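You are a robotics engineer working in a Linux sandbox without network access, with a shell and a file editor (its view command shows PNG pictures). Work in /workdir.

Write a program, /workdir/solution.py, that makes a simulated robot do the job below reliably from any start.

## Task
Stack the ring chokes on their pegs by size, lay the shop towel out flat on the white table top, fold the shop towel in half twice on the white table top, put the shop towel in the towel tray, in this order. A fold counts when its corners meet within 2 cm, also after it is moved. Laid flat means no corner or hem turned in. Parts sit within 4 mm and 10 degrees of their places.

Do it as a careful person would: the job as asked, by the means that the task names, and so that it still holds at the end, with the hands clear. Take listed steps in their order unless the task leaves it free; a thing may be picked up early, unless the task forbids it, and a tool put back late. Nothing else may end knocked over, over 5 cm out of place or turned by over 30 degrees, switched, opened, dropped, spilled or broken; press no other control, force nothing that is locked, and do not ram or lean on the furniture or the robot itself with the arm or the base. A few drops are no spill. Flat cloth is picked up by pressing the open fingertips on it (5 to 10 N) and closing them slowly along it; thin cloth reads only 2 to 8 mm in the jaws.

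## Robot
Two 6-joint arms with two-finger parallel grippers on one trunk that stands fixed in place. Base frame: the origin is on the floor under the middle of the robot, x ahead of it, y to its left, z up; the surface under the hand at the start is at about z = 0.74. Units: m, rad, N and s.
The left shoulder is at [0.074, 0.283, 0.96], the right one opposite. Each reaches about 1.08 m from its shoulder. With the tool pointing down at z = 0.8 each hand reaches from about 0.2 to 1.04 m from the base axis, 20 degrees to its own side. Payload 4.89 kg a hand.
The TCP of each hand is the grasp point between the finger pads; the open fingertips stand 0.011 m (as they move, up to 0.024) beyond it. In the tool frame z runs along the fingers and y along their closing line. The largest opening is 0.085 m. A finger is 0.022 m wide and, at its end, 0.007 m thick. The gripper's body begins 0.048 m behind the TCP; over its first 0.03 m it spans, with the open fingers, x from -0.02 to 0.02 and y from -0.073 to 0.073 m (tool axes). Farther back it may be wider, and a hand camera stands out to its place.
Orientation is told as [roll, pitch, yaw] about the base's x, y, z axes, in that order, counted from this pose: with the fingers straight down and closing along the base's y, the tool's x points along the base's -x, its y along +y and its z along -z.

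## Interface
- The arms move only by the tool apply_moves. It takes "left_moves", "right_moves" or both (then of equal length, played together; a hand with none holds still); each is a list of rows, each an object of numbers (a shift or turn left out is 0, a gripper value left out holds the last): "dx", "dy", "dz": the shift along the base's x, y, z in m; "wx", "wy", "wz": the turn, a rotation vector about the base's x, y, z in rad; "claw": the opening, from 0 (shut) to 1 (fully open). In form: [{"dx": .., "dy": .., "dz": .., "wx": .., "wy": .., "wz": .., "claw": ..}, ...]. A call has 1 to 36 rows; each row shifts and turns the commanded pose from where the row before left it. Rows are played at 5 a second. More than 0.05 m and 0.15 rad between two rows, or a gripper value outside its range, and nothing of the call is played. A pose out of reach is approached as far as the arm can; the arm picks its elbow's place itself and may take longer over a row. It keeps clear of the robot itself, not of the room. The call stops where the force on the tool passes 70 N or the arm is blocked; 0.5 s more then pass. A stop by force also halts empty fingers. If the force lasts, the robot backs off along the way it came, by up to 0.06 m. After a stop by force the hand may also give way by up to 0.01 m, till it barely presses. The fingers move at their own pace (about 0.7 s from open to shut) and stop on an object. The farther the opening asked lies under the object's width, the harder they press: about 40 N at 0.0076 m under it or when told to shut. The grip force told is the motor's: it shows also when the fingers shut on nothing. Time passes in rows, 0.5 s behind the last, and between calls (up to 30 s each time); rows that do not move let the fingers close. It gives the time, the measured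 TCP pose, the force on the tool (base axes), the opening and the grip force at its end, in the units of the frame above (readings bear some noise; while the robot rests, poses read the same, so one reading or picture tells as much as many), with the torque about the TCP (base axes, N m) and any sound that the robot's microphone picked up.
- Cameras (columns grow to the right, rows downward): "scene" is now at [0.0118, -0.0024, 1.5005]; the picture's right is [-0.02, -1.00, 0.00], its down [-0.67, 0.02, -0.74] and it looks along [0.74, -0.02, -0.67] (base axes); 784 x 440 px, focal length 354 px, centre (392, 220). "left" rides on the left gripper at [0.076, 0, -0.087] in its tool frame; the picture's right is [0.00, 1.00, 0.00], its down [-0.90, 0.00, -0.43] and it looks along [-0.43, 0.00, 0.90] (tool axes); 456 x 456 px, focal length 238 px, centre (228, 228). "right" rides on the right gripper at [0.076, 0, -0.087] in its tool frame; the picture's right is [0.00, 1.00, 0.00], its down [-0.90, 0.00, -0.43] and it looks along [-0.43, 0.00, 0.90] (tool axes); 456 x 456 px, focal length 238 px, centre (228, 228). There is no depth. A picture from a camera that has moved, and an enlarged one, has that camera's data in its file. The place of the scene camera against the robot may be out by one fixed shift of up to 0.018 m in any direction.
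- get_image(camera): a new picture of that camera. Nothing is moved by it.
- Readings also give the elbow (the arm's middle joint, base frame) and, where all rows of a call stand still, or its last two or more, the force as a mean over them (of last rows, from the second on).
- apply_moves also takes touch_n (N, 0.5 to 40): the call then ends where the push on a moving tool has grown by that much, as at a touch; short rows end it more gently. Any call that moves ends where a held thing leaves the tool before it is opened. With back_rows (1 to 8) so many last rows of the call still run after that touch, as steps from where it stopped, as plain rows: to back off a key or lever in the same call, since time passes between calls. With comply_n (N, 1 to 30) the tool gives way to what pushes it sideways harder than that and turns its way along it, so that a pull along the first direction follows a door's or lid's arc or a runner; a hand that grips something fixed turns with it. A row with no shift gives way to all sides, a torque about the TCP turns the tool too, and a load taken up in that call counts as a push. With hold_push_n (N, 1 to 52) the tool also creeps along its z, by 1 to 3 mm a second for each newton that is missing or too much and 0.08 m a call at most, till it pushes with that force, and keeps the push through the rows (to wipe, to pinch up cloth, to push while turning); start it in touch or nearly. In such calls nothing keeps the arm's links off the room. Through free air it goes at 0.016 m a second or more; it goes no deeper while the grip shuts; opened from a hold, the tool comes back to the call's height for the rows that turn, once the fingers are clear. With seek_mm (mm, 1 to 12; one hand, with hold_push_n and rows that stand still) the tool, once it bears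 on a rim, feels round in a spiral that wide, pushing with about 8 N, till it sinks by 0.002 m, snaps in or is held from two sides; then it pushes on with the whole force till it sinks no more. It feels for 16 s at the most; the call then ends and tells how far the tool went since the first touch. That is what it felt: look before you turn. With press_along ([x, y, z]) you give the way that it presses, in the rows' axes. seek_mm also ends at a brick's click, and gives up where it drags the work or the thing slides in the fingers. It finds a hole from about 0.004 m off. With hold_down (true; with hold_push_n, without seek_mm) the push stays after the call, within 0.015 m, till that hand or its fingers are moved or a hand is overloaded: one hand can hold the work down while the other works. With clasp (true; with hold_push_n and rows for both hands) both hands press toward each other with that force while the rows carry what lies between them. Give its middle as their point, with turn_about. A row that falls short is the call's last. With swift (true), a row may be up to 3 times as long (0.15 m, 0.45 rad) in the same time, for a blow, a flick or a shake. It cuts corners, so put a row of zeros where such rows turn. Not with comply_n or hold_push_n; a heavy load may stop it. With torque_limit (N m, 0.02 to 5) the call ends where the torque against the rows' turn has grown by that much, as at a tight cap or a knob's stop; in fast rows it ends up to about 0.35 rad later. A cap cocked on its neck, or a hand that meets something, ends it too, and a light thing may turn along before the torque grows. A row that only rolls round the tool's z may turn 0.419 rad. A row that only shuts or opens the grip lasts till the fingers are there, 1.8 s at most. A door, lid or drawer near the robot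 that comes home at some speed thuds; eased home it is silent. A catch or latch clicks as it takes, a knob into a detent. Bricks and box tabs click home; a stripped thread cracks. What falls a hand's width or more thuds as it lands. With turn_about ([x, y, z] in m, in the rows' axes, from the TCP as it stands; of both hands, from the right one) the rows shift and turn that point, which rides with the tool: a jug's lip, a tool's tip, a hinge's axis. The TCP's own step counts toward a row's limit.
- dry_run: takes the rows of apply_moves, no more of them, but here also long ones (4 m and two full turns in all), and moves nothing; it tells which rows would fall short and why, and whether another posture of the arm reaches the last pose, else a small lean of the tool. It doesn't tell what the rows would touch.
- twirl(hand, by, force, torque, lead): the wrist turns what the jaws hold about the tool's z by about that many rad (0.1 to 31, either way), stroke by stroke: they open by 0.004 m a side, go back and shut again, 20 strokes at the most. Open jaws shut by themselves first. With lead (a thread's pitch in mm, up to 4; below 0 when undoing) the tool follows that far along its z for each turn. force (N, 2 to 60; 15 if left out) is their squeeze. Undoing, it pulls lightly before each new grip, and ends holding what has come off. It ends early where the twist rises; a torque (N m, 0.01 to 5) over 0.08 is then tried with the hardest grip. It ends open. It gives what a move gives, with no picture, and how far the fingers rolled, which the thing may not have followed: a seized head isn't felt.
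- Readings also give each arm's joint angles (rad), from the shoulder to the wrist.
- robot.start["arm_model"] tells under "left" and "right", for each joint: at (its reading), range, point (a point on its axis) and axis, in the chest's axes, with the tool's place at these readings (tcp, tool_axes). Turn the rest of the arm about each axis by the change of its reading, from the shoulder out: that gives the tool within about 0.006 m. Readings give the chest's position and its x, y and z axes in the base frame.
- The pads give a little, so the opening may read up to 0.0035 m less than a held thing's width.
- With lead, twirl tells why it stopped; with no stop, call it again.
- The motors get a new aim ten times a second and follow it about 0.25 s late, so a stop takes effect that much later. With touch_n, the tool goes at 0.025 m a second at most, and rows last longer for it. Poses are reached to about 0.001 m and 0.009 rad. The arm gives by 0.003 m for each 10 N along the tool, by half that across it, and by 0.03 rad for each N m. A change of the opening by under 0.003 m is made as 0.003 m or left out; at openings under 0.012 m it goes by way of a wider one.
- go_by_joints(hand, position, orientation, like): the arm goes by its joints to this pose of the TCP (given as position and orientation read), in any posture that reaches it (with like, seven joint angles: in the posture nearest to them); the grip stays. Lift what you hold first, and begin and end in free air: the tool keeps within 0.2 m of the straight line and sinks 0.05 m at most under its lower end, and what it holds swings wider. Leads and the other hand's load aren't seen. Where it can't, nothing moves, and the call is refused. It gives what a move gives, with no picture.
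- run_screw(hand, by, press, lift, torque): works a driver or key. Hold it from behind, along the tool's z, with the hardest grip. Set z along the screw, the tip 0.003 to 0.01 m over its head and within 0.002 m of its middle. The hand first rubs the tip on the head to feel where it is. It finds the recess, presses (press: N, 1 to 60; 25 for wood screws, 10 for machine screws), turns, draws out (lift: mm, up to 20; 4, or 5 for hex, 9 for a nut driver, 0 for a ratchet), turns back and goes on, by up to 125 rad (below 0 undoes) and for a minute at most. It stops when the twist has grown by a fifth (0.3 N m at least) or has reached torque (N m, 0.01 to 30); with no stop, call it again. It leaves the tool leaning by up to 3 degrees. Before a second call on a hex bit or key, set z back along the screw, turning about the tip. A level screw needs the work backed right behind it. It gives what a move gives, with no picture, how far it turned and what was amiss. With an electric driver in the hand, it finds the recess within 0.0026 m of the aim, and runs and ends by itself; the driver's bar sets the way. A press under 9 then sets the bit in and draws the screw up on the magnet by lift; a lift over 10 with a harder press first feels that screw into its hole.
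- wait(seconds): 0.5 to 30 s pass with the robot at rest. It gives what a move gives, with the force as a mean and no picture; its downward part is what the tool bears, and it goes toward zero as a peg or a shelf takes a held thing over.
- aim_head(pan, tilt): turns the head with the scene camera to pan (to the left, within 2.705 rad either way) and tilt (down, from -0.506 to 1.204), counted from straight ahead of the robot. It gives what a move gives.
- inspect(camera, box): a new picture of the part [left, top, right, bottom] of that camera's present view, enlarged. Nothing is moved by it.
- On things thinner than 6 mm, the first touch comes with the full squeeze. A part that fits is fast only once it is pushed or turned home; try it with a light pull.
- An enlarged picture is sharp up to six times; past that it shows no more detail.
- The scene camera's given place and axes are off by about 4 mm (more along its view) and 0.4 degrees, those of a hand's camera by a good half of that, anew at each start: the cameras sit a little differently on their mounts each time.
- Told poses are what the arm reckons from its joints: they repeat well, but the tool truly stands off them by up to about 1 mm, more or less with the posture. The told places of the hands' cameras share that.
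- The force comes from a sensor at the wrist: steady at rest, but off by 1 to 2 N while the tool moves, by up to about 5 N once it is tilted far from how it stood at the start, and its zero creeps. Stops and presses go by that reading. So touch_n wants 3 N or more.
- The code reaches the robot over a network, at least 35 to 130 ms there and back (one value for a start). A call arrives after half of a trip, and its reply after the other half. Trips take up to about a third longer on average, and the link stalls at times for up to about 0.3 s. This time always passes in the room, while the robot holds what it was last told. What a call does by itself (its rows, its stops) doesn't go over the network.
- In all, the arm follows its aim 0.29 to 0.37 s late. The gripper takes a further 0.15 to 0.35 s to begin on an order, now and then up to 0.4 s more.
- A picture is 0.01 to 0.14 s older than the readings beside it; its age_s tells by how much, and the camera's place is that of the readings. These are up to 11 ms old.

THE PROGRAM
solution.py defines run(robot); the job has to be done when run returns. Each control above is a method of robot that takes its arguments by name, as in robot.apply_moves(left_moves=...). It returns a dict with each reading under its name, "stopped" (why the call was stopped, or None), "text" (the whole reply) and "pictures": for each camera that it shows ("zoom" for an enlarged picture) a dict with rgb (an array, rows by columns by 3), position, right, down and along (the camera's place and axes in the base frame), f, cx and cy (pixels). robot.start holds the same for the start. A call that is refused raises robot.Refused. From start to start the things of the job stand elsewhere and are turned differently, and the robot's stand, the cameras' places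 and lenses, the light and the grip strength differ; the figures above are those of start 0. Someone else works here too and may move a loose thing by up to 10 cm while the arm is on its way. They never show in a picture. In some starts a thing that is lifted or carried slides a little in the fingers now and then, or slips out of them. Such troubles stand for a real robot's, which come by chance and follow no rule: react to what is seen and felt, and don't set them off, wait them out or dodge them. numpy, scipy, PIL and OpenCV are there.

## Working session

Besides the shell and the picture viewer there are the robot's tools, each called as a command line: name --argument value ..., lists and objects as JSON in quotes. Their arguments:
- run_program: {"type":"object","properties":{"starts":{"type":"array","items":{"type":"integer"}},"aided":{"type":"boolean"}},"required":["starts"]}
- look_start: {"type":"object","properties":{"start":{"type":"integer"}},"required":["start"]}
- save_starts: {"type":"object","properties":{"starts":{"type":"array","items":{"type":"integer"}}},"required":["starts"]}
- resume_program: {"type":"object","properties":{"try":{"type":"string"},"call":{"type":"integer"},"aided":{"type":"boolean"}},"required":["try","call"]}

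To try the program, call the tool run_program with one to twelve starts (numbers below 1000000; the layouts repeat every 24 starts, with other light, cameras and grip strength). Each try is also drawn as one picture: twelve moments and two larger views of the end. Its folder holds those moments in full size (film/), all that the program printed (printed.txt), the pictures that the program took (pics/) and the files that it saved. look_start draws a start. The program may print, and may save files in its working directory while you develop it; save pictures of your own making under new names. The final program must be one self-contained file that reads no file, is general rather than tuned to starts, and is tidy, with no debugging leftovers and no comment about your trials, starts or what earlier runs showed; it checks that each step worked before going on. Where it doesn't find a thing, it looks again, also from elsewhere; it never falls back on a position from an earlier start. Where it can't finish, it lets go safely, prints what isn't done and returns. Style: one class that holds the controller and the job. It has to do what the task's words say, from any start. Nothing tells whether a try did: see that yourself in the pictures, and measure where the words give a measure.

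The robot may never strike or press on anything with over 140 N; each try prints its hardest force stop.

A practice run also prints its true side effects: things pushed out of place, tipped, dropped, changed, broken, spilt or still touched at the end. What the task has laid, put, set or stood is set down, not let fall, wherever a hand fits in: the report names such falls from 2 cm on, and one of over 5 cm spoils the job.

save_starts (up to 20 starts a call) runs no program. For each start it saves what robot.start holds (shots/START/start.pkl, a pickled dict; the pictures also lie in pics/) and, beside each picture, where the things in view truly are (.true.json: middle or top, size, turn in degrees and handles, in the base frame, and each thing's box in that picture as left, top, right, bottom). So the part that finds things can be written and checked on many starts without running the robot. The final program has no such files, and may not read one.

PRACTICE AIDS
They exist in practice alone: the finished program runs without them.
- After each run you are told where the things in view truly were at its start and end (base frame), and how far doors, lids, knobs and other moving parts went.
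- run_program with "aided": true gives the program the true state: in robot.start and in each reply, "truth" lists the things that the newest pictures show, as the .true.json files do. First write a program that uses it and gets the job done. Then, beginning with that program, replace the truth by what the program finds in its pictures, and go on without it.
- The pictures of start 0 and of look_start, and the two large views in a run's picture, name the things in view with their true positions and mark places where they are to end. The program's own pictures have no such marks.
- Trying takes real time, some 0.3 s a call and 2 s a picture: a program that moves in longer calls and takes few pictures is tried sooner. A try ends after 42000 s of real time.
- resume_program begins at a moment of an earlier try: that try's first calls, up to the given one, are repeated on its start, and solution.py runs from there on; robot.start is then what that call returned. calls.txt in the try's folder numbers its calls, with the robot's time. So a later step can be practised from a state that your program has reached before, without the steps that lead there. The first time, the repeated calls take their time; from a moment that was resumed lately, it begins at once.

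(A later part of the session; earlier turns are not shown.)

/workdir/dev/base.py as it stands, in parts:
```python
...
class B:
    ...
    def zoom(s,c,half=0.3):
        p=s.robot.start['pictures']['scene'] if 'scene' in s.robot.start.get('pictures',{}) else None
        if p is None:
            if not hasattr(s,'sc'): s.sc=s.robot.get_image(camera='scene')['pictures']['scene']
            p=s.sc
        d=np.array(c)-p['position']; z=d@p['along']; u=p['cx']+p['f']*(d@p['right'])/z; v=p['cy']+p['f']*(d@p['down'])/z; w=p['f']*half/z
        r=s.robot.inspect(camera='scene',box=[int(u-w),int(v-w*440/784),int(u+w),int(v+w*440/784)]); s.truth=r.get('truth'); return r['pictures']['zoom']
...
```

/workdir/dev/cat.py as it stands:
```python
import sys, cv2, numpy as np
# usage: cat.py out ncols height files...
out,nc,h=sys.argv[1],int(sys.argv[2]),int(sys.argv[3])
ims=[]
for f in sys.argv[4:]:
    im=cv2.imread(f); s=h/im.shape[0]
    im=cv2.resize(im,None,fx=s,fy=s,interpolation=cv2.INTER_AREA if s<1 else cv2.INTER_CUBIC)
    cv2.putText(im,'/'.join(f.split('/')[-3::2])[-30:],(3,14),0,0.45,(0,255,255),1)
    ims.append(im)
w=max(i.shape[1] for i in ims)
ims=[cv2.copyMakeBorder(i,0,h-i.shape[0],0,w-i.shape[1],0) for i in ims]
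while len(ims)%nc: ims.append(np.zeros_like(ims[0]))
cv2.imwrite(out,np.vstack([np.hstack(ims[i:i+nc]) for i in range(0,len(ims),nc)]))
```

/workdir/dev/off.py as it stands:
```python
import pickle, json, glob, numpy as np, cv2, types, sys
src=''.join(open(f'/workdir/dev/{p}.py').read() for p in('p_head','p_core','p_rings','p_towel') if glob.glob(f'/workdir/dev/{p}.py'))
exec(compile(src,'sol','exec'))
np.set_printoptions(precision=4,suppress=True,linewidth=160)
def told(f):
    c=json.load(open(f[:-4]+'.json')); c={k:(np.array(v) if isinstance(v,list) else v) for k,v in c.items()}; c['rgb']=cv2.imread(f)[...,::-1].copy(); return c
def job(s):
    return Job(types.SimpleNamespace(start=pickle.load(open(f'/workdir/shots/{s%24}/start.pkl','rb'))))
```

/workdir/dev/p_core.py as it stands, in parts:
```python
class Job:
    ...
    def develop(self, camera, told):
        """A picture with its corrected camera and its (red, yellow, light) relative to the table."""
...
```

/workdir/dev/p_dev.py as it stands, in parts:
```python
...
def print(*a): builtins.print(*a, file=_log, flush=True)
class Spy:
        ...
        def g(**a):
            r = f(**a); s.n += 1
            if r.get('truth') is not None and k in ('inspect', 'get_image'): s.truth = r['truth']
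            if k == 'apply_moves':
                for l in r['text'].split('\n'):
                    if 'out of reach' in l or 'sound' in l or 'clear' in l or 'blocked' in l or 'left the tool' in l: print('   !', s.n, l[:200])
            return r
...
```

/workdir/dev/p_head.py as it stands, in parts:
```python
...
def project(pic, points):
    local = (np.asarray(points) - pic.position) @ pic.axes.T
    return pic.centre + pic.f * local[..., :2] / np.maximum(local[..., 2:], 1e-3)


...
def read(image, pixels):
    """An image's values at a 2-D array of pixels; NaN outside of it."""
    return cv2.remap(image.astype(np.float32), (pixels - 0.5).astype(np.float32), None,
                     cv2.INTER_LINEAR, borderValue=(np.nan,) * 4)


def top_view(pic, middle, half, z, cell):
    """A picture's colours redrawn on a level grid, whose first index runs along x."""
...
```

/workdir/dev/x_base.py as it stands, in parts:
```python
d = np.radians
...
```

run_program --starts '[3,6,8,10,12,16,15,17]' --aided true

```text
start 3: the program ran to its end; ended at 144 s after 81 calls; force stops 0; side effects: none; picture: runs/010_start3/film.png
truly, at the start (base frame, m): large ring choke middle [0.65, 0.452, 0.749], turned 166.0 degrees; large ring choke middle [0.82, 0.327, 0.749], turned -83.0 degrees; large ring choke middle [0.739, 0.07, 0.749], turned -51.0 degrees; medium ring choke middle [0.647, 0.37, 0.748], turned -44.0 degrees; medium ring choke middle [0.746, 0.186, 0.748], turned -67.0 degrees; medium ring choke middle [0.829, 0.411, 0.748], turned 34.0 degrees; small ring choke middle [0.651, 0.132, 0.746], turned -77.0 degrees; small ring choke middle [0.737, 0.292, 0.746], turned -118.0 degrees; small ring choke middle [0.814, 0.231, 0.746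], turned -66.0 degrees; shop towel middle [0.901, -0.111, 0.746], its own corners [[0.751, 0.03, 0.741], [0.721, -0.201, 0.741], [1.046, -0.26, 0.741], [1.077, -0.047, 0.741]], 45% lying open; white table top top [0.89, -0.13, 0.74], turned -90.0 degrees; towel tray top [0.795, -0.535, 0.744], turned -90.0 degrees
truly, at the end (base frame, m): large ring choke middle [0.65, 0.452, 0.749], turned 166.0 degrees; large ring choke middle [0.82, 0.327, 0.749], turned -83.0 degrees; large ring choke middle [0.751, 0.479, 0.749], turned -54.0 degrees; medium ring choke middle [0.647, 0.37, 0.748], turned -44.0 degrees; medium ring choke middle [0.746, 0.186, 0.748], turned -67.0 degrees; medium ring choke middle [0.829, 0.411, 0.748], turned 34.0 degrees; small ring choke middle [0.87, 0.479, 0.746], turned -79.0 degrees; small ring choke middle [0.737, 0.292, 0.746], turned -118.0 degrees; small ring choke middle [0.814, 0.231, 0.746], turned -66.0 degrees; shop towel middle [0.802, -0.101, 0.743], its own corners [[0.653, 0.11, 0.741], [0.632, -0.319, 0.752], [0.973, -0.271, 0.741], [0.933, 0.088, 0.749]], 90% lying open; white table top top [0.89, -0.13, 0.74], turned -90.0 degrees; towel tray top [0.795, -0.535, 0.744], turned -90.0 degrees; towel tray middle [0.795, -0.535, 0.757], turned -90.0 degrees

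start 6: the program crashed; ended at 142 s after 74 calls; force stops 0; side effects: none; picture: runs/010_start6/film.png
truly, at the start (base frame, m): large ring choke middle [0.653, 0.364, 0.749], turned 96.0 degrees; large ring choke middle [0.754, 0.308, 0.749], turned 64.0 degrees; large ring choke middle [0.9, 0.084, 0.749], turned -156.0 degrees; medium ring choke middle [0.655, 0.26, 0.748], turned -96.0 degrees; medium ring choke middle [0.749, 0.108, 0.748], turned -80.0 degrees; medium ring choke middle [0.883, 0.42, 0.748], turned 32.0 degrees; small ring choke middle [0.685, 0.093, 0.746], turned -154.0 degrees; small ring choke middle [0.724, 0.41, 0.746], turned 85.0 degrees; small ring choke middle [0.803, 0.183, 0.746], turned -65.0 degrees; shop towel middle [0.85, -0.111, 0.746], its own corners [[0.681, 0.006, 0.741], [0.689, -0.232, 0.741], [1.016, -0.24, 0.741], [1.014, -0.023, 0.741]], 45% lying open; white table top top [0.89, -0.13, 0.74], turned -90.0 degrees; towel tray top [0.795, -0.535, 0.744], turned -90.0 degrees
truly, at the end (base frame, m): large ring choke middle [0.653, 0.364, 0.749], turned 96.0 degrees; large ring choke middle [0.754, 0.308, 0.749], turned 64.0 degrees; large ring choke middle [0.629, 0.48, 0.749], turned -158.0 degrees; medium ring choke middle [0.655, 0.26, 0.748], turned -96.0 degrees; medium ring choke middle [0.75, 0.48, 0.748], turned -83.0 degrees; medium ring choke middle [0.883, 0.42, 0.748], turned 32.0 degrees; small ring choke middle [0.931, 0.478, 0.746], turned -158.0 degrees; small ring choke middle [0.724, 0.41, 0.746], turned 85.0 degrees; small ring choke middle [0.803, 0.183, 0.746], turned -65.0 degrees; shop towel middle [0.807, -0.109, 0.742], its own corners [[0.646, 0.066,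 0.741], [0.64, -0.333, 0.741], [0.966, -0.331, 0.741], [0.934, 0.093, 0.741]], 95% lying open; white table top top [0.89, -0.13, 0.74], turned -90.0 degrees; towel tray top [0.795, -0.535, 0.744], turned -90.0 degrees; towel tray middle [0.795, -0.535, 0.757], turned -90.0 degrees
Traceback (most recent call last):
  File "solution.py", line 857, in run
    s.pinch(G, w=w, delta=delta); base = {h: s.pose(h) for h in HANDS}
    ~~~~~~~^^^^^^^^^^^^^^^^^^^^^
  File "solution.py", line 824, in pinch
    goals[h][2] -= 0.012
    ~~~~~~~~^^^
TypeError: 'NoneType' object is not subscriptable

start 8: the program ran to its end; ended at 161 s after 86 calls; force stops 0; side effects: none; picture: runs/010_start8/film.png
truly, at the start (base frame, m): large ring choke middle [0.728, 0.455, 0.749], turned 13.0 degrees; large ring choke middle [0.705, 0.231, 0.749], turned -48.0 degrees; large ring choke middle [0.743, 0.03, 0.749], turned -52.0 degrees; medium ring choke middle [0.622, 0.201, 0.748], turned 9.0 degrees; medium ring choke middle [0.825, 0.13, 0.748], turned -72.0 degrees; medium ring choke middle [0.832, 0.31, 0.748], turned -9.0 degrees; small ring choke middle [0.711, 0.111, 0.746], turned 103.0 degrees; small ring choke middle [0.681, 0.367, 0.746], turned -5.0 degrees; small ring choke middle [0.828, 0.239, 0.746], turned 20.0 degrees; shop towel middle [0.877, -0.164, 0.746], its own corners [[0.681, -0.103, 0.741], [0.758, -0.327, 0.741], [1.074, -0.239, 0.742], [1.007, -0.031, 0.741]], 45% lying open; white table top top [0.89, -0.13, 0.74], turned -90.0 degrees; towel tray top [0.795, -0.535, 0.744], turned -90.0 degrees
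truly, at the end (base frame, m): large ring choke middle [0.728, 0.455, 0.749], turned 13.0 degrees; large ring choke middle [0.705, 0.231, 0.749], turned -48.0 degrees; large ring choke middle [0.629, 0.481, 0.749], turned -55.0 degrees; medium ring choke middle [0.622, 0.201, 0.748], turned 9.0 degrees; medium ring choke middle [0.81, 0.481, 0.748], turned -71.0 degrees; medium ring choke middle [0.832, 0.31, 0.748], turned -9.0 degrees; small ring choke middle [0.93, 0.481, 0.746], turned 102.0 degrees; small ring choke middle [0.681, 0.367, 0.746], turned -5.0 degrees; small ring choke middle [0.828, 0.239, 0.746], turned 20.0 degrees; shop towel middle [0.827, -0.111, 0.741], its own corners [[0.64, 0.11, 0.741], [0.666, -0.338, 0.741], [0.985, -0.327, 0.741], [0.962, 0.084, 0.741]], 97% lying open; white table top top [0.89, -0.13, 0.74], turned -90.0 degrees; towel tray top [0.795, -0.535, 0.744], turned -90.0 degrees; towel tray middle [0.795, -0.535, 0.757], turned -90.0 degrees

start 10: the program ran to its end; ended at 150 s after 84 calls; force stops 0; side effects: none; picture: runs/010_start10/film.png
truly, at the start (base frame, m): large ring choke middle [0.66, 0.399, 0.749], turned -126.0 degrees; large ring choke middle [0.749, 0.258, 0.749], turned -91.0 degrees; large ring choke middle [0.738, 0.074, 0.749], turned 100.0 degrees; medium ring choke middle [0.764, 0.344, 0.748], turned -13.0 degrees; medium ring choke middle [0.779, 0.183, 0.748], turned -97.0 degrees; medium ring choke middle [0.845, 0.331, 0.748], turned 155.0 degrees; small ring choke middle [0.632, 0.116, 0.746], turned -96.0 degrees; small ring choke middle [0.772, 0.425, 0.746], turned 54.0 degrees; small ring choke middle [0.704, 0.184, 0.746], turned -69.0 degrees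; shop towel middle [0.874, -0.149, 0.746], its own corners [[0.696, -0.048, 0.741], [0.717, -0.272, 0.741], [1.051, -0.263, 0.741], [1.031, -0.048, 0.741]], 45% lying open; white table top top [0.89, -0.13, 0.74], turned -90.0 degrees; towel tray top [0.795, -0.535, 0.744], turned -90.0 degrees; towel tray middle [0.795, -0.535, 0.757], turned -90.0 degrees
truly, at the end (base frame, m): large ring choke middle [0.66, 0.399, 0.749], turned -126.0 degrees; large ring choke middle [0.749, 0.258, 0.749], turned -91.0 degrees; large ring choke middle [0.837, 0.062, 0.749], turned 108.0 degrees; medium ring choke middle [0.764, 0.344, 0.748], turned -13.0 degrees; medium ring choke middle [0.779, 0.183, 0.748], turned -97.0 degrees; medium ring choke middle [0.845, 0.331, 0.748], turned 155.0 degrees; small ring choke middle [0.811, 0.48, 0.746], turned -92.0 degrees; small ring choke middle [0.772, 0.425, 0.746], turned 54.0 degrees; small ring choke middle [0.704, 0.184, 0.746], turned -69.0 degrees; shop towel middle [0.812, -0.148, 0.743], its own corners [[0.649, 0.069, 0.756], [0.65, -0.364, 0.752], [0.983, -0.371, 0.741], [0.946, 0.078, 0.741]], 93% lying open; white table top top [0.89, -0.13, 0.74], turned -90.0 degrees; towel tray top [0.795, -0.535, 0.744], turned -90.0 degrees; towel tray middle [0.795, -0.535, 0.757], turned -90.0 degrees

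start 12: the program crashed; ended at 137 s after 69 calls; force stops 0; side effects: none; picture: runs/010_start12/film.png
truly, at the start (base frame, m): large ring choke middle [0.652, 0.371, 0.749], turned -78.0 degrees; large ring choke middle [0.735, 0.246, 0.749], turned -69.0 degrees; large ring choke middle [0.784, 0.124, 0.749], turned 151.0 degrees; medium ring choke middle [0.642, 0.234, 0.748], turned -81.0 degrees; medium ring choke middle [0.753, 0.04, 0.748], turned -172.0 degrees; medium ring choke middle [0.816, 0.343, 0.748], turned -74.0 degrees; small ring choke middle [0.653, 0.167, 0.746], turned 36.0 degrees; small ring choke middle [0.737, 0.381, 0.746], turned -95.0 degrees; small ring choke middle [0.82, 0.229, 0.746], turned -113.0 degrees; shop towel middle [0.825, -0.192, 0.746], its own corners [[0.622, -0.159, 0.741], [0.731, -0.37, 0.741], [1.031, -0.237, 0.741], [0.935, -0.04, 0.741]], 46% lying open; white table top top [0.89, -0.13, 0.74], turned -90.0 degrees; towel tray top [0.795, -0.535, 0.744], turned -90.0 degrees
truly, at the end (base frame, m): large ring choke middle [0.652, 0.371, 0.749], turned -78.0 degrees; large ring choke middle [0.735, 0.246, 0.749], turned -69.0 degrees; large ring choke middle [0.629, 0.48, 0.749], turned 152.0 degrees; medium ring choke middle [0.642, 0.234, 0.748], turned -81.0 degrees; medium ring choke middle [0.75, 0.481, 0.748], turned -170.0 degrees; medium ring choke middle [0.816, 0.343, 0.748], turned -74.0 degrees; small ring choke middle [0.653, 0.167, 0.746], turned 36.0 degrees; small ring choke middle [0.737, 0.381, 0.746], turned -95.0 degrees; small ring choke middle [0.82, 0.229, 0.746], turned -113.0 degrees; shop towel middle [0.794, -0.104, 0.743], its own corners [[0.65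, 0.124, 0.741], [0.607, -0.3, 0.741], [0.898, -0.261, 0.745], [0.961, 0.087, 0.745]], 90% lying open; white table top top [0.89, -0.13, 0.74], turned -90.0 degrees; towel tray top [0.795, -0.535, 0.744], turned -90.0 degrees; towel tray middle [0.795, -0.535, 0.757], turned -90.0 degrees
Traceback (most recent call last):
  File "solution.py", line 857, in run
    s.pinch(G, w=w, delta=delta); base = {h: s.pose(h) for h in HANDS}
    ~~~~~~~^^^^^^^^^^^^^^^^^^^^^
  File "solution.py", line 824, in pinch
    goals[h][2] -= 0.012
    ~~~~~~~~^^^
TypeError: 'NoneType' object is not subscriptable

start 16: the program crashed; ended at 147 s after 74 calls; force stops 0; side effects: none; picture: runs/010_start16/film.png
truly, at the start (base frame, m): large ring choke middle [0.657, 0.394, 0.749], turned -148.0 degrees; large ring choke middle [0.743, 0.261, 0.749], turned 16.0 degrees; large ring choke middle [0.814, 0.03, 0.749], turned -120.0 degrees; medium ring choke middle [0.642, 0.278, 0.748], turned -96.0 degrees; medium ring choke middle [0.729, 0.13, 0.748], turned -109.0 degrees; medium ring choke middle [0.832, 0.35, 0.748], turned -53.0 degrees; small ring choke middle [0.692, 0.041, 0.746], turned 82.0 degrees; small ring choke middle [0.738, 0.367, 0.746], turned 13.0 degrees; small ring choke middle [0.806, 0.173, 0.746], turned -33.0 degrees; shop towel middle [0.844, -0.107, 0.746], its own corners [[0.65, -0.038, 0.741], [0.718, -0.265, 0.741], [1.038, -0.185, 0.741], [0.98, 0.021, 0.741]], 45% lying open; white table top top [0.89, -0.13, 0.74], turned -90.0 degrees; towel tray top [0.795, -0.535, 0.744], turned -90.0 degrees
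truly, at the end (base frame, m): large ring choke middle [0.657, 0.394, 0.749], turned -148.0 degrees; large ring choke middle [0.743, 0.261, 0.749], turned 16.0 degrees; large ring choke middle [0.63, 0.48, 0.749], turned -122.0 degrees; medium ring choke middle [0.642, 0.278, 0.748], turned -96.0 degrees; medium ring choke middle [0.749, 0.479, 0.748], turned -109.0 degrees; medium ring choke middle [0.832, 0.35, 0.748], turned -53.0 degrees; small ring choke middle [0.87, 0.48, 0.746], turned 84.0 degrees; small ring choke middle [0.738, 0.367, 0.746], turned 13.0 degrees; small ring choke middle [0.806, 0.173, 0.746], turned -33.0 degrees; shop towel middle [0.801, -0.007, 0.743], its own corners [[0.594, 0.187, 0.752], [0.689, -0.256, 0.753], [1.026, -0.178, 0.752], [0.812, 0.206, 0.741]], 87% lying open; white table top top [0.89, -0.13, 0.74], turned -90.0 degrees; towel tray top [0.795, -0.535, 0.744], turned -90.0 degrees; towel tray middle [0.795, -0.535, 0.757], turned -90.0 degrees
Traceback (most recent call last):
  File "solution.py", line 857, in run
    s.pinch(G, w=w, delta=delta); base = {h: s.pose(h) for h in HANDS}
    ~~~~~~~^^^^^^^^^^^^^^^^^^^^^
  File "solution.py", line 824, in pinch
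    goals[h][2] -= 0.012
    ~~~~~~~~^^^
TypeError: 'NoneType' object is not subscriptable

start 15: the program ran to its end; ended at 166 s after 86 calls; force stops 0; side effects: none; picture: runs/010_start15/film.png
truly, at the start (base frame, m): large ring choke middle [0.63, 0.386, 0.749], turned 142.0 degrees; large ring choke middle [0.733, 0.307, 0.749], turned -81.0 degrees; large ring choke middle [0.849, 0.12, 0.749], turned 40.0 degrees; medium ring choke middle [0.659, 0.205, 0.748], turned -84.0 degrees; medium ring choke middle [0.739, 0.163, 0.748], turned -3.0 degrees; medium ring choke middle [0.821, 0.431, 0.748], turned 166.0 degrees; small ring choke middle [0.752, 0.222, 0.746], turned -163.0 degrees; small ring choke middle [0.812, 0.333, 0.746], turned 66.0 degrees; small ring choke middle [0.83, 0.228, 0.746], turned -131.0 degrees; shop towel middle [0.82, -0.121, 0.746], its own corners [[0.638, -0.027, 0.741], [0.675, -0.26, 0.741], [1.002, -0.222, 0.741], [0.972, -0.012, 0.741]], 45% lying open; white table top top [0.89, -0.08, 0.74], turned -90.0 degrees; towel tray top [0.795, -0.485, 0.744], turned -90.0 degrees
truly, at the end (base frame, m): large ring choke middle [0.63, 0.386, 0.749], turned 142.0 degrees; large ring choke middle [0.733, 0.307, 0.749], turned -81.0 degrees; large ring choke middle [0.63, 0.53, 0.749], turned 40.0 degrees; medium ring choke middle [0.75, 0.529, 0.748], turned -88.0 degrees; medium ring choke middle [0.87, 0.53, 0.748], turned -4.0 degrees; medium ring choke middle [0.821, 0.431, 0.748], turned 166.0 degrees; small ring choke middle [0.752, 0.222, 0.746], turned -163.0 degrees; small ring choke middle [0.812, 0.333, 0.746], turned 66.0 degrees; small ring choke middle [0.83, 0.228,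 0.746], turned -131.0 degrees; shop towel middle [0.812, -0.083, 0.743], its own corners [[0.635, 0.144, 0.741], [0.665, -0.297, 0.759], [0.925, -0.257, 0.743], [0.924, 0.102, 0.744]], 86% lying open; white table top top [0.89, -0.08, 0.74], turned -90.0 degrees; towel tray top [0.795, -0.485, 0.744], turned -90.0 degrees; towel tray middle [0.795, -0.485, 0.757], turned -90.0 degrees

start 17: the program ran to its end; ended at 171 s after 86 calls; force stops 0; side effects: none; picture: runs/010_start17/film.png
truly, at the start (base frame, m): large ring choke middle [0.667, 0.414, 0.749], turned -118.0 degrees; large ring choke middle [0.743, 0.325, 0.749], turned 116.0 degrees; large ring choke middle [0.918, 0.111, 0.749], turned 22.0 degrees; medium ring choke middle [0.641, 0.277, 0.748], turned -89.0 degrees; medium ring choke middle [0.79, 0.149, 0.748], turned -34.0 degrees; medium ring choke middle [0.822, 0.387, 0.748], turned 89.0 degrees; small ring choke middle [0.681, 0.114, 0.746], turned 159.0 degrees; small ring choke middle [0.822, 0.468, 0.746], turned -58.0 degrees; small ring choke middle [0.747, 0.233, 0.746], turned -76.0 degrees; shop towel middle [0.841, -0.034, 0.746], its own corners [[0.659, 0.06, 0.741], [0.696, -0.173, 0.741], [1.022, -0.143, 0.741], [0.993, 0.075, 0.741]], 46% lying open; white table top top [0.89, -0.08, 0.74], turned -90.0 degrees; towel tray top [0.795, -0.485, 0.744], turned -90.0 degrees; towel tray middle [0.795, -0.485, 0.757], turned -90.0 degrees
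truly, at the end (base frame, m): large ring choke middle [0.667, 0.414, 0.749], turned -118.0 degrees; large ring choke middle [0.743, 0.325, 0.749], turned 116.0 degrees; large ring choke middle [0.63, 0.53, 0.749], turned 19.0 degrees; medium ring choke middle [0.641, 0.277, 0.748], turned -89.0 degrees; medium ring choke middle [0.75, 0.529, 0.748], turned -34.0 degrees; medium ring choke middle [0.822, 0.387, 0.748], turned 89.0 degrees; small ring choke middle [0.72, 0.115, 0.746], turned 162.0 degrees; small ring choke middle [0.822, 0.468, 0.746], turned -58.0 degrees; small ring choke middle [0.747, 0.233, 0.746], turned -76.0 degrees; shop towel middle [0.826, -0.07, 0.743], its own corners [[0.688, 0.127, 0.741], [0.659, -0.283, 0.741], [0.95, -0.294, 0.741], [0.949, 0.101, 0.741]], 89% lying open; white table top top [0.89, -0.08, 0.74], turned -90.0 degrees; towel tray top [0.795, -0.485, 0.744], turned -90.0 degrees; towel tray middle [0.795, -0.485, 0.757], turned -90.0 degrees
```

```bash
cd /workdir && cat > dev/sum1.py <<'E'
import re,sys,glob
rows=[]
for f in sorted(glob.glob('runs/010_*/log.txt')):
    T=open(f).read().split('TEST')
    print(f.split('/')[1],[l[:110] for l in T[0].split('\n') if 'pass1' in l])
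    for k,t in enumerate(T[1:]):
        L=t.split('\n'); g=lambda key:next((l for l in L if l.strip().startswith(key)),'')
        w=lambda l:re.findall(r'w([\d.]+) g(\d+)',l)
        rel=re.findall(r'array\(\[([^\]]*)\]',g('corner'))
        if rel: rows.append((L[0],f.split('/')[1][9:],k,w(g('shut')),w(g('up l')),[' '.join(r.replace('.','').replace(',',' ').split()) for r in rel]))
for r in sorted(rows): print(r[0],r[1],r[2],' | '.join(f'{a[0]}/{a[1]} > {b[0]}/{b[1]} [{c}]' for a,b,c in zip(*r[3:])))
E
python3 dev/sum1.py; grep real runs/010_*/log.txt; python3 dev/cat.py dev/v.png 6 200 $(for s in 8 10 17; do ls runs/010_start$s/pics/*zoom.png | head -13 | tail -12; done)
```

```text
010_start10 ['pass1 t 58.1 open 0.91 top 0.773 [[638, 65, 741], [604, -334, 757], [948, -353, 741], [914, 95, 742]]']
010_start12 ['pass1 t 52.9 open 0.87 top 0.77 [[603, 92, 742], [605, -320, 741], [915, -303, 741], [934, 97, 748]]']
010_start15 ['pass1 t 64.0 open 0.85 top 0.765 [[618, 141, 741], [604, -278, 758], [920, -269, 741], [924, 146, 748]]']
010_start16 ['pass1 t 63.2 open 0.89 top 0.763 [[602, 99, 754], [611, -336, 741], [927, -301, 741], [908, 92, 744]]']
010_start17 ['pass1 t 63.5 open 0.84 top 0.766 [[637, 108, 741], [620, -275, 741], [928, -256, 741], [913, 142, 748]]']
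010_start3 ['pass1 t 52.4 open 0.87 top 0.764 [[641, 78, 745], [606, -333, 758], [933, -292, 741], [933, 101, 748]]']
010_start6 ['pass1 t 64.2 open 0.92 top 0.762 [[626, 59, 741], [604, -331, 741], [942, -348, 741], [932, 109, 748]]']
010_start8 ['pass1 t 59.6 open 0.93 top 0.764 [[620, 91, 741], [610, -334, 741], [944, -348, 741], [936, 109, 748]]']
 diag 0.04 0.012 0 10 3 2.9/34 > 2.9/33 [-1 1 -1] | 6.5/28 > 2.3/14 [-0 -10 1]
 diag 0.04 0.012 0 12 0 1.6/44 > 1.6/44 [0 3 6] | 0.8/44 > 0.8/44 [-19 -5 -25]
 diag 0.04 0.012 0 17 3 5.3/3 > 2.8/22 [-10 5 -7] | 5.6/3 > 2.5/22 [-1 -7 -2]
 diag 0.04 0.012 0 3 0 1.1/34 > 1.1/35 [0 3 6] | 0.0/23 > 0.0/23 [-24 -23 -36]
 diag 0.04 0.012 0.08 10 4 2.9/34 > 2.9/34 [-1 0 -0] | 1.6/31 > 1.6/31 [-0 -6 0]
 diag 0.04 0.012 0.08 12 1 2.0/44 > 2.0/44 [-1 4 8] | 0.0/30 > 0.0/31 [-18 -25 -38]
 diag 0.04 0.012 0.08 17 4 2.8/22 > 2.5/22 [-8 5 -8] | 6.7/4 > 3.6/22 [-1 4 1]
 diag 0.04 0.012 0.08 3 1 1.5/35 > 1.5/34 [-1 -1 16] | 0.8/35 > 0.8/36 [-23 -11 -11]
 diag 0.04 0.02 0 16 2 2.5/40 > 2.5/40 [10 2 -6] | 2.5/41 > 2.5/41 [-1 -0 1]
 diag 0.04 0.02 0 6 2 2.3/22 > 2.3/24 [-1 -1 1] | 5.5/3 > 2.0/25 [-0 -4 8]
 diag 0.05 0.02 0 10 1 2.1/24 > 2.1/24 [-1 -0 -1] | 2.1/22 > 2.1/23 [-0 -10 15]
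 diag 0.05 0.02 0 15 4 1.9/28 > 1.9/28 [5 -3 -29] | 3.2/20 > 3.2/19 [0 1 1]
 diag 0.05 0.02 0 17 1 3.6/22 > 3.6/22 [-2 3 12] | 2.8/11 > 2.5/10 [-4 -2 -11]
 diag 0.05 0.02 0 8 4 3.1/25 > 3.1/25 [-2 0 -0] | 2.9/25 > 2.9/24 [-0 3 1]
 diag 0.05 0.02 0.08 10 0 2.3/24 > 2.3/24 [-1 -3 -1] | 0.0/13 > 0.0/13 [-31 -16 -36]
 diag 0.05 0.02 0.08 15 3 8.4/3 > 0.0/6 [-18 26 -37] | 8.4/20 > 7.9/18 [-4 5 -15]
 diag 0.05 0.02 0.08 17 0 2.8/13 > 2.5/13 [-1 9 9] | 1.1/22 > 0.8/21 [-28 -9 -22]
 diag 0.05 0.02 0.08 8 3 3.1/17 > 3.1/17 [-1 -1 -1] | 8.3/3 > 2.3/15 [-1 -2 10]
 diag 0.05 0.03 0 12 3 3.2/44 > 3.2/44 [-9 1 -4] | 0.0/35 > 0.0/36 [-21 -18 -37]
 diag 0.05 0.03 0 16 0 6.5/6 > 2.9/41 [-8 1 -10] | 0.0/24 > 0.0/24 [-36 -26 -36]
 diag 0.05 0.03 0 3 3 2.5/34 > 2.5/35 [-16 -2 -9] | 0.0/11 > 0.0/11 [-29 -32 -36]
 diag 0.05 0.03 0 6 0 2.3/25 > 2.3/24 [-6 -1 -9] | 0.0/18 > 0.0/18 [-43 -30 -34]
 diag 0.06 0.015 0.05 12 2 2.8/11 > 2.8/11 [-1 0 9] | 2.4/44 > 2.4/44 [21 2 -8]
 diag 0.06 0.015 0.05 3 2 19.9/1 > 19.9/0 [-30 21 -29] | 19.2/1 > 18.8/0 [-31 -16 -40]
 diag 0.06 0.025 0 15 2 2.9/16 > 2.9/16 [-1 2 -0] | 2.4/32 > 2.4/32 [0 -2 -3]
 diag 0.06 0.025 0 8 2 3.6/25 > 3.6/25 [-1 4 -0] | 2.9/9 > 2.9/10 [-0 4 3]
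 hem 0.03 0.008 0.1 15 1 2.4/32 > 2.4/32 [-0 -13 -2] | 5.3/4 > 1.9/32 [-0 -10 2]
 hem 0.03 0.008 0.1 8 1 2.3/25 > 2.1/24 [-9 -2 -12] | 3.1/4 > 2.9/3 [-0 12 -1]
 hem 0.04 0.012 0 15 0 2.4/32 > 2.4/32 [0 -9 -1] | 7.9/4 > 2.4/32 [-25 28 9]
 hem 0.04 0.012 0 16 3 2.1/41 > 2.1/40 [-8 -15 -37] | 2.1/41 > 2.1/40 [-21 9 2]
 hem 0.04 0.012 0 6 3 2.7/24 > 2.7/24 [1 7 -5] | 6.2/3 > 2.3/24 [-1 5 -1]
 hem 0.04 0.012 0 8 0 2.9/24 > 2.9/24 [-1 -10 -1] | 2.3/22 > 2.3/22 [0 10 -1]
 hem 0.04 0.012 0.08 16 1 6.5/8 > 3.2/41 [-6 -7 -26] | 2.5/37 > 2.1/37 [-7 17 -19]
 hem 0.04 0.012 0.08 3 4 6.1/5 > 2.5/35 [-0 -10 5] | 2.1/35 > 2.1/34 [-35 6 -12]
 hem 0.04 0.012 0.08 6 1 5.1/0 > 5.1/0 [-2 -10 -4] | 13.3/0 > 5.9/0 [-33 16 -40]
 hem 0.05 0.02 0 10 2 3.1/23 > 3.1/23 [-1 2 0] | 3.1/28 > 2.9/28 [0 12 11]
 hem 0.05 0.02 0 17 2 3.1/22 > 3.1/22 [-9 -2 -7] | 8.1/3 > 3.1/18 [-0 8 13]
runs/010_start10/log.txt:real 1069.3488008975983
runs/010_start15/log.txt:real 1130.4742391109467
runs/010_start17/log.txt:real 1220.2370641231537
runs/010_start3/log.txt:real 954.5275611877441
runs/010_start8/log.txt:real 1083.3605587482452
```

View /workdir/dev/v.png

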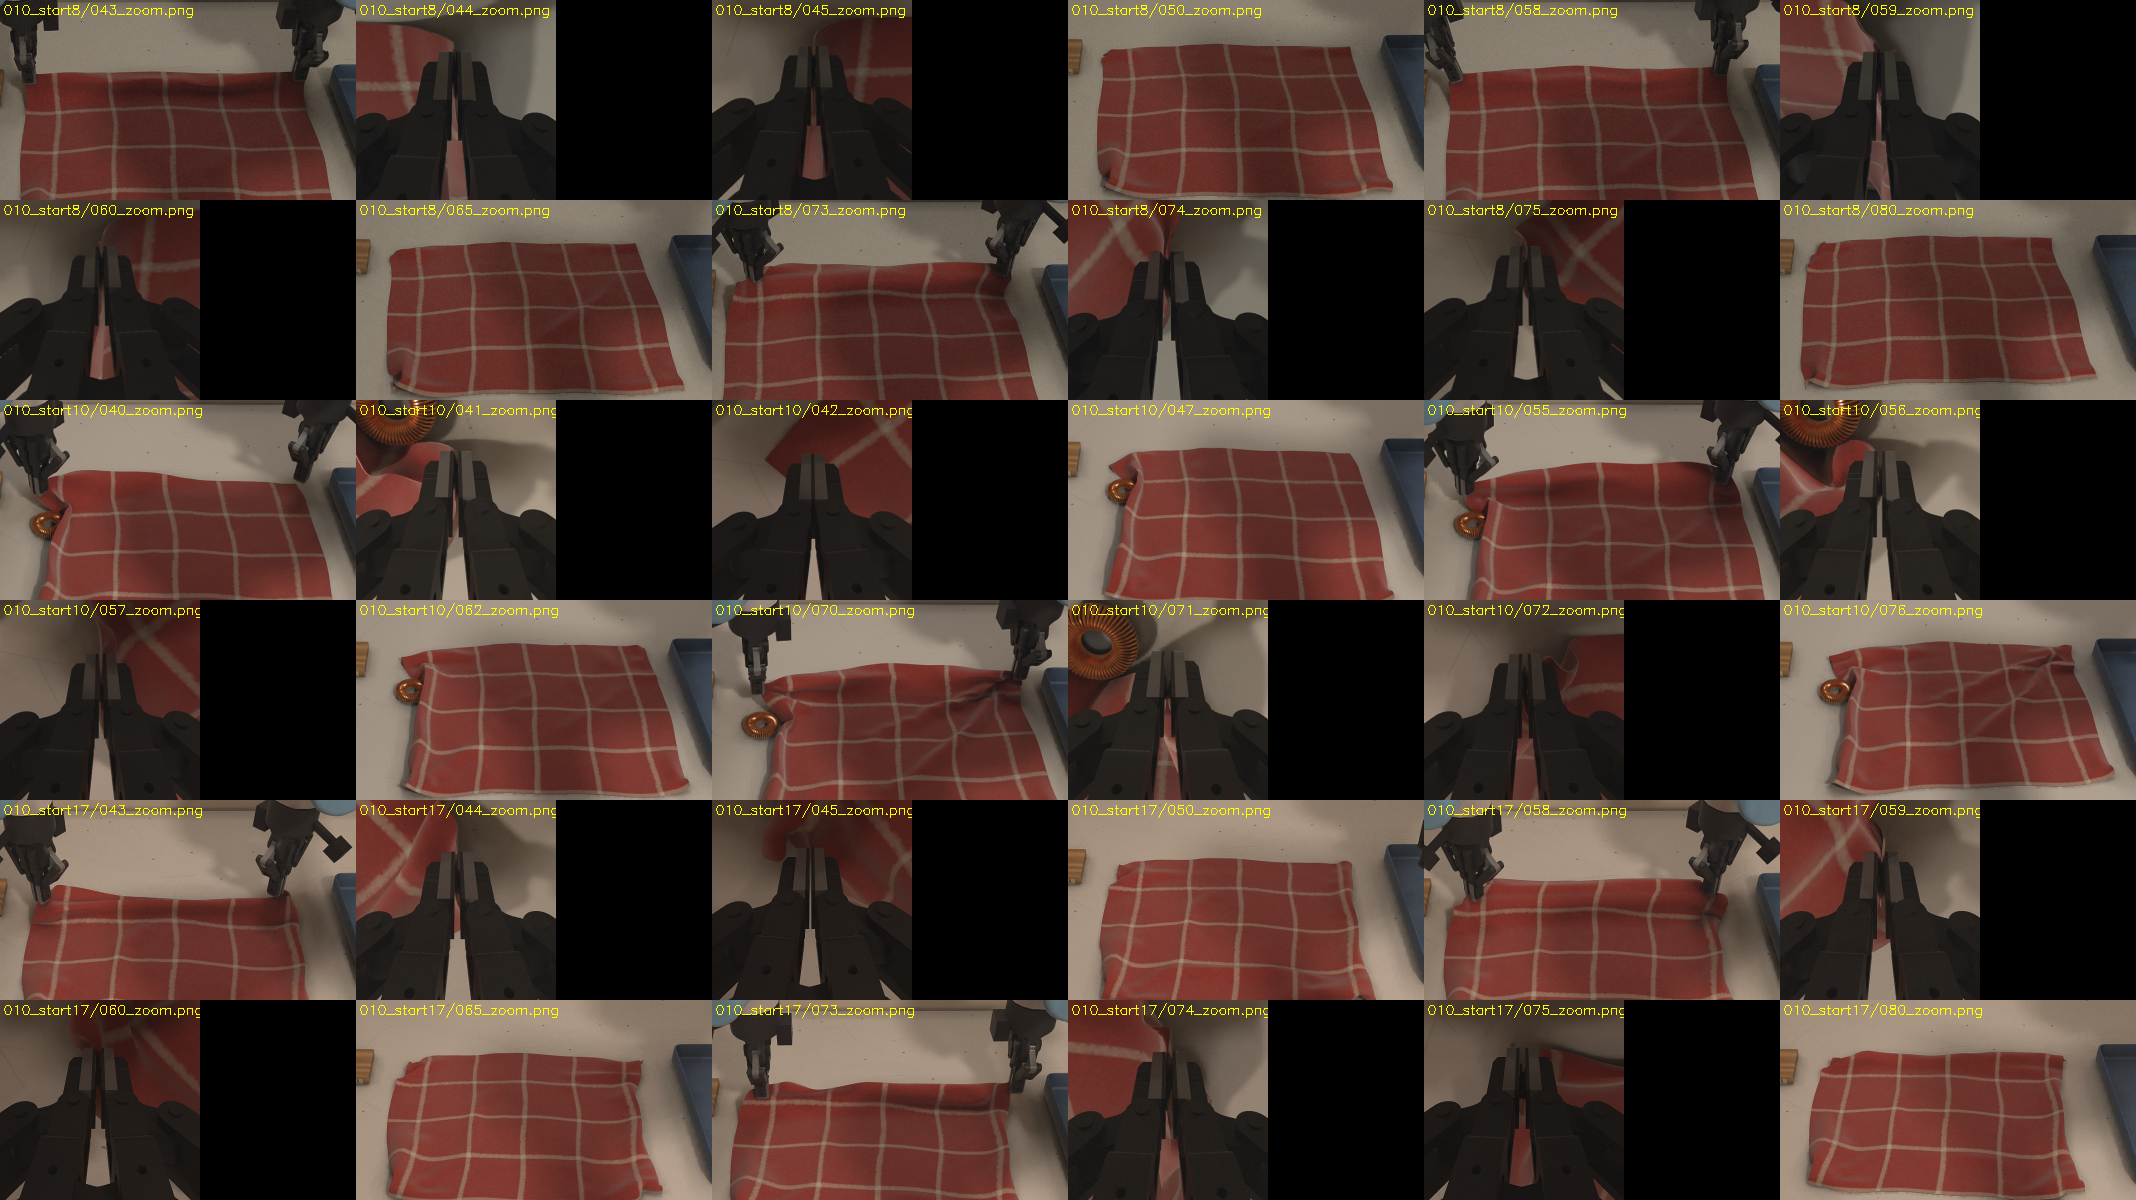

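```bash
cd /workdir
grep -A4 'TEST diag 0.06 0.015' runs/010_start3/log.txt | cut -c1-200; grep -A4 'TEST hem 0.04 0.012 0.08' runs/010_start6/log.txt | cut -c1-200;  sed -n '38,52p' runs/010_start3/calls.txt | tr '\n' ';'; python3 - <<'E'
import re,glob,json,numpy as np
D=[]
for f in glob.glob('/workdir/runs/010_*/log.txt'):
    for l in open(f):
        m=re.search(r'\[\[.*\]\]',l)
        if m and 'open' in l:
            C=np.array(json.loads(m.group(0))); D.append([np.linalg.norm(C[a]-C[b]) for a,b in((0,1),(2,3),(1,2),(0,3),(0,2),(1,3))])
print(np.sort(np.array(D),axis=0)[-4:].round())
E
```

```text
TEST diag 0.06 0.015 0.05
  down l: w60.8 g3 F8.0 tip[926, 86, 737] r: w61.2 g2 F7.2 tip[935, -281, 736]
   ! 49 stopped in row 4 (left hand): the held thing left the tool; the commanded pose is now the measured one
  shut l: w19.9 g1 F4.0 tip[927, 86, 741] r: w19.2 g1 F2.6 tip[935, -280, 741]
  up l: w19.9 g0 F-1.0 tip[907, 86, 781] r: w18.8 g0 F-0.3 tip[915, -281, 781]
TEST hem 0.04 0.012 0.08
  down l: w40.6 g1 F6.2 tip[925, 93, 742] r: w41.0 g1 F8.3 tip[940, -324, 740]
   ! 42 stopped in row 5 (right hand): the held thing left the tool; the commanded pose is now the measured one
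  shut l: w5.1 g0 F0.9 tip[925, 92, 743] r: w13.3 g0 F1.5 tip[939, -324, 741]
  up l: w5.1 g0 F0.2 tip[905, 91, 783] r: w5.9 g0 F-0.3 tip[919, -325, 781]
38 81.0 s apply_moves;39 81.1 s inspect;40 81.2 s inspect;41 81.3 s inspect;42 82.9 s apply_moves;43 84.4 s apply_moves;44 86.5 s apply_moves;45 86.6 s inspect;46 89.3 s apply_moves;47 90.6 s apply_moves;48 92.1 s apply_moves;49 94.7 s apply_moves;50 96.3 s apply_moves;51 96.3 s inspect;52 96.5 s inspect;[[453. 452. 343. 331. 556. 548.]
 [454. 454. 345. 331. 557. 549.]
 [454. 457. 345. 333. 559. 550.]
 [454. 457. 346. 334. 566. 552.]]
```

```bash
cd /workdir && cat > dev/t7.py <<'E'
from off import *
ims=[]
for s,k in((8,0),(8,-1),(6,0),(17,0),(3,0),(15,0)):
    R=f'runs/010_start{s}'; j=job(s); dy=.05*(s in(15,17,23)); j.table=np.array([[.6,-.77+dy],[1.18,.51+dy]])
    F=sorted(glob.glob(R+'/pics/*zoom.png')); t=told(F[k]); pic=j.develop('scene',t); pic=j.develop('scene',t)
    v=top_view(pic,(.79,-.12+dy),(.22,.27),.742,.001)
    px=project(pic,np.dstack([v.xy,np.full(v.xy.shape[:2],.742)])); rgb=np.nan_to_num(read(t['rgb'],px))[::-1,::-1,::-1]
    c=np.nan_to_num(v.colours)[::-1,::-1]
    m=np.dstack([(c[...,0]>.07)*120,(c[...,0]>.07)*(c[...,0]<.36)*200,np.clip(c[...,0]*300,0,255)])
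    ims.append(np.vstack([np.clip(rgb*1.4,0,255),m]).astype(np.uint8))
cv2.imwrite('dev/v.png',np.hstack(ims[:3]))
E
python3 dev/t7.py
```

```text
(no output)
```

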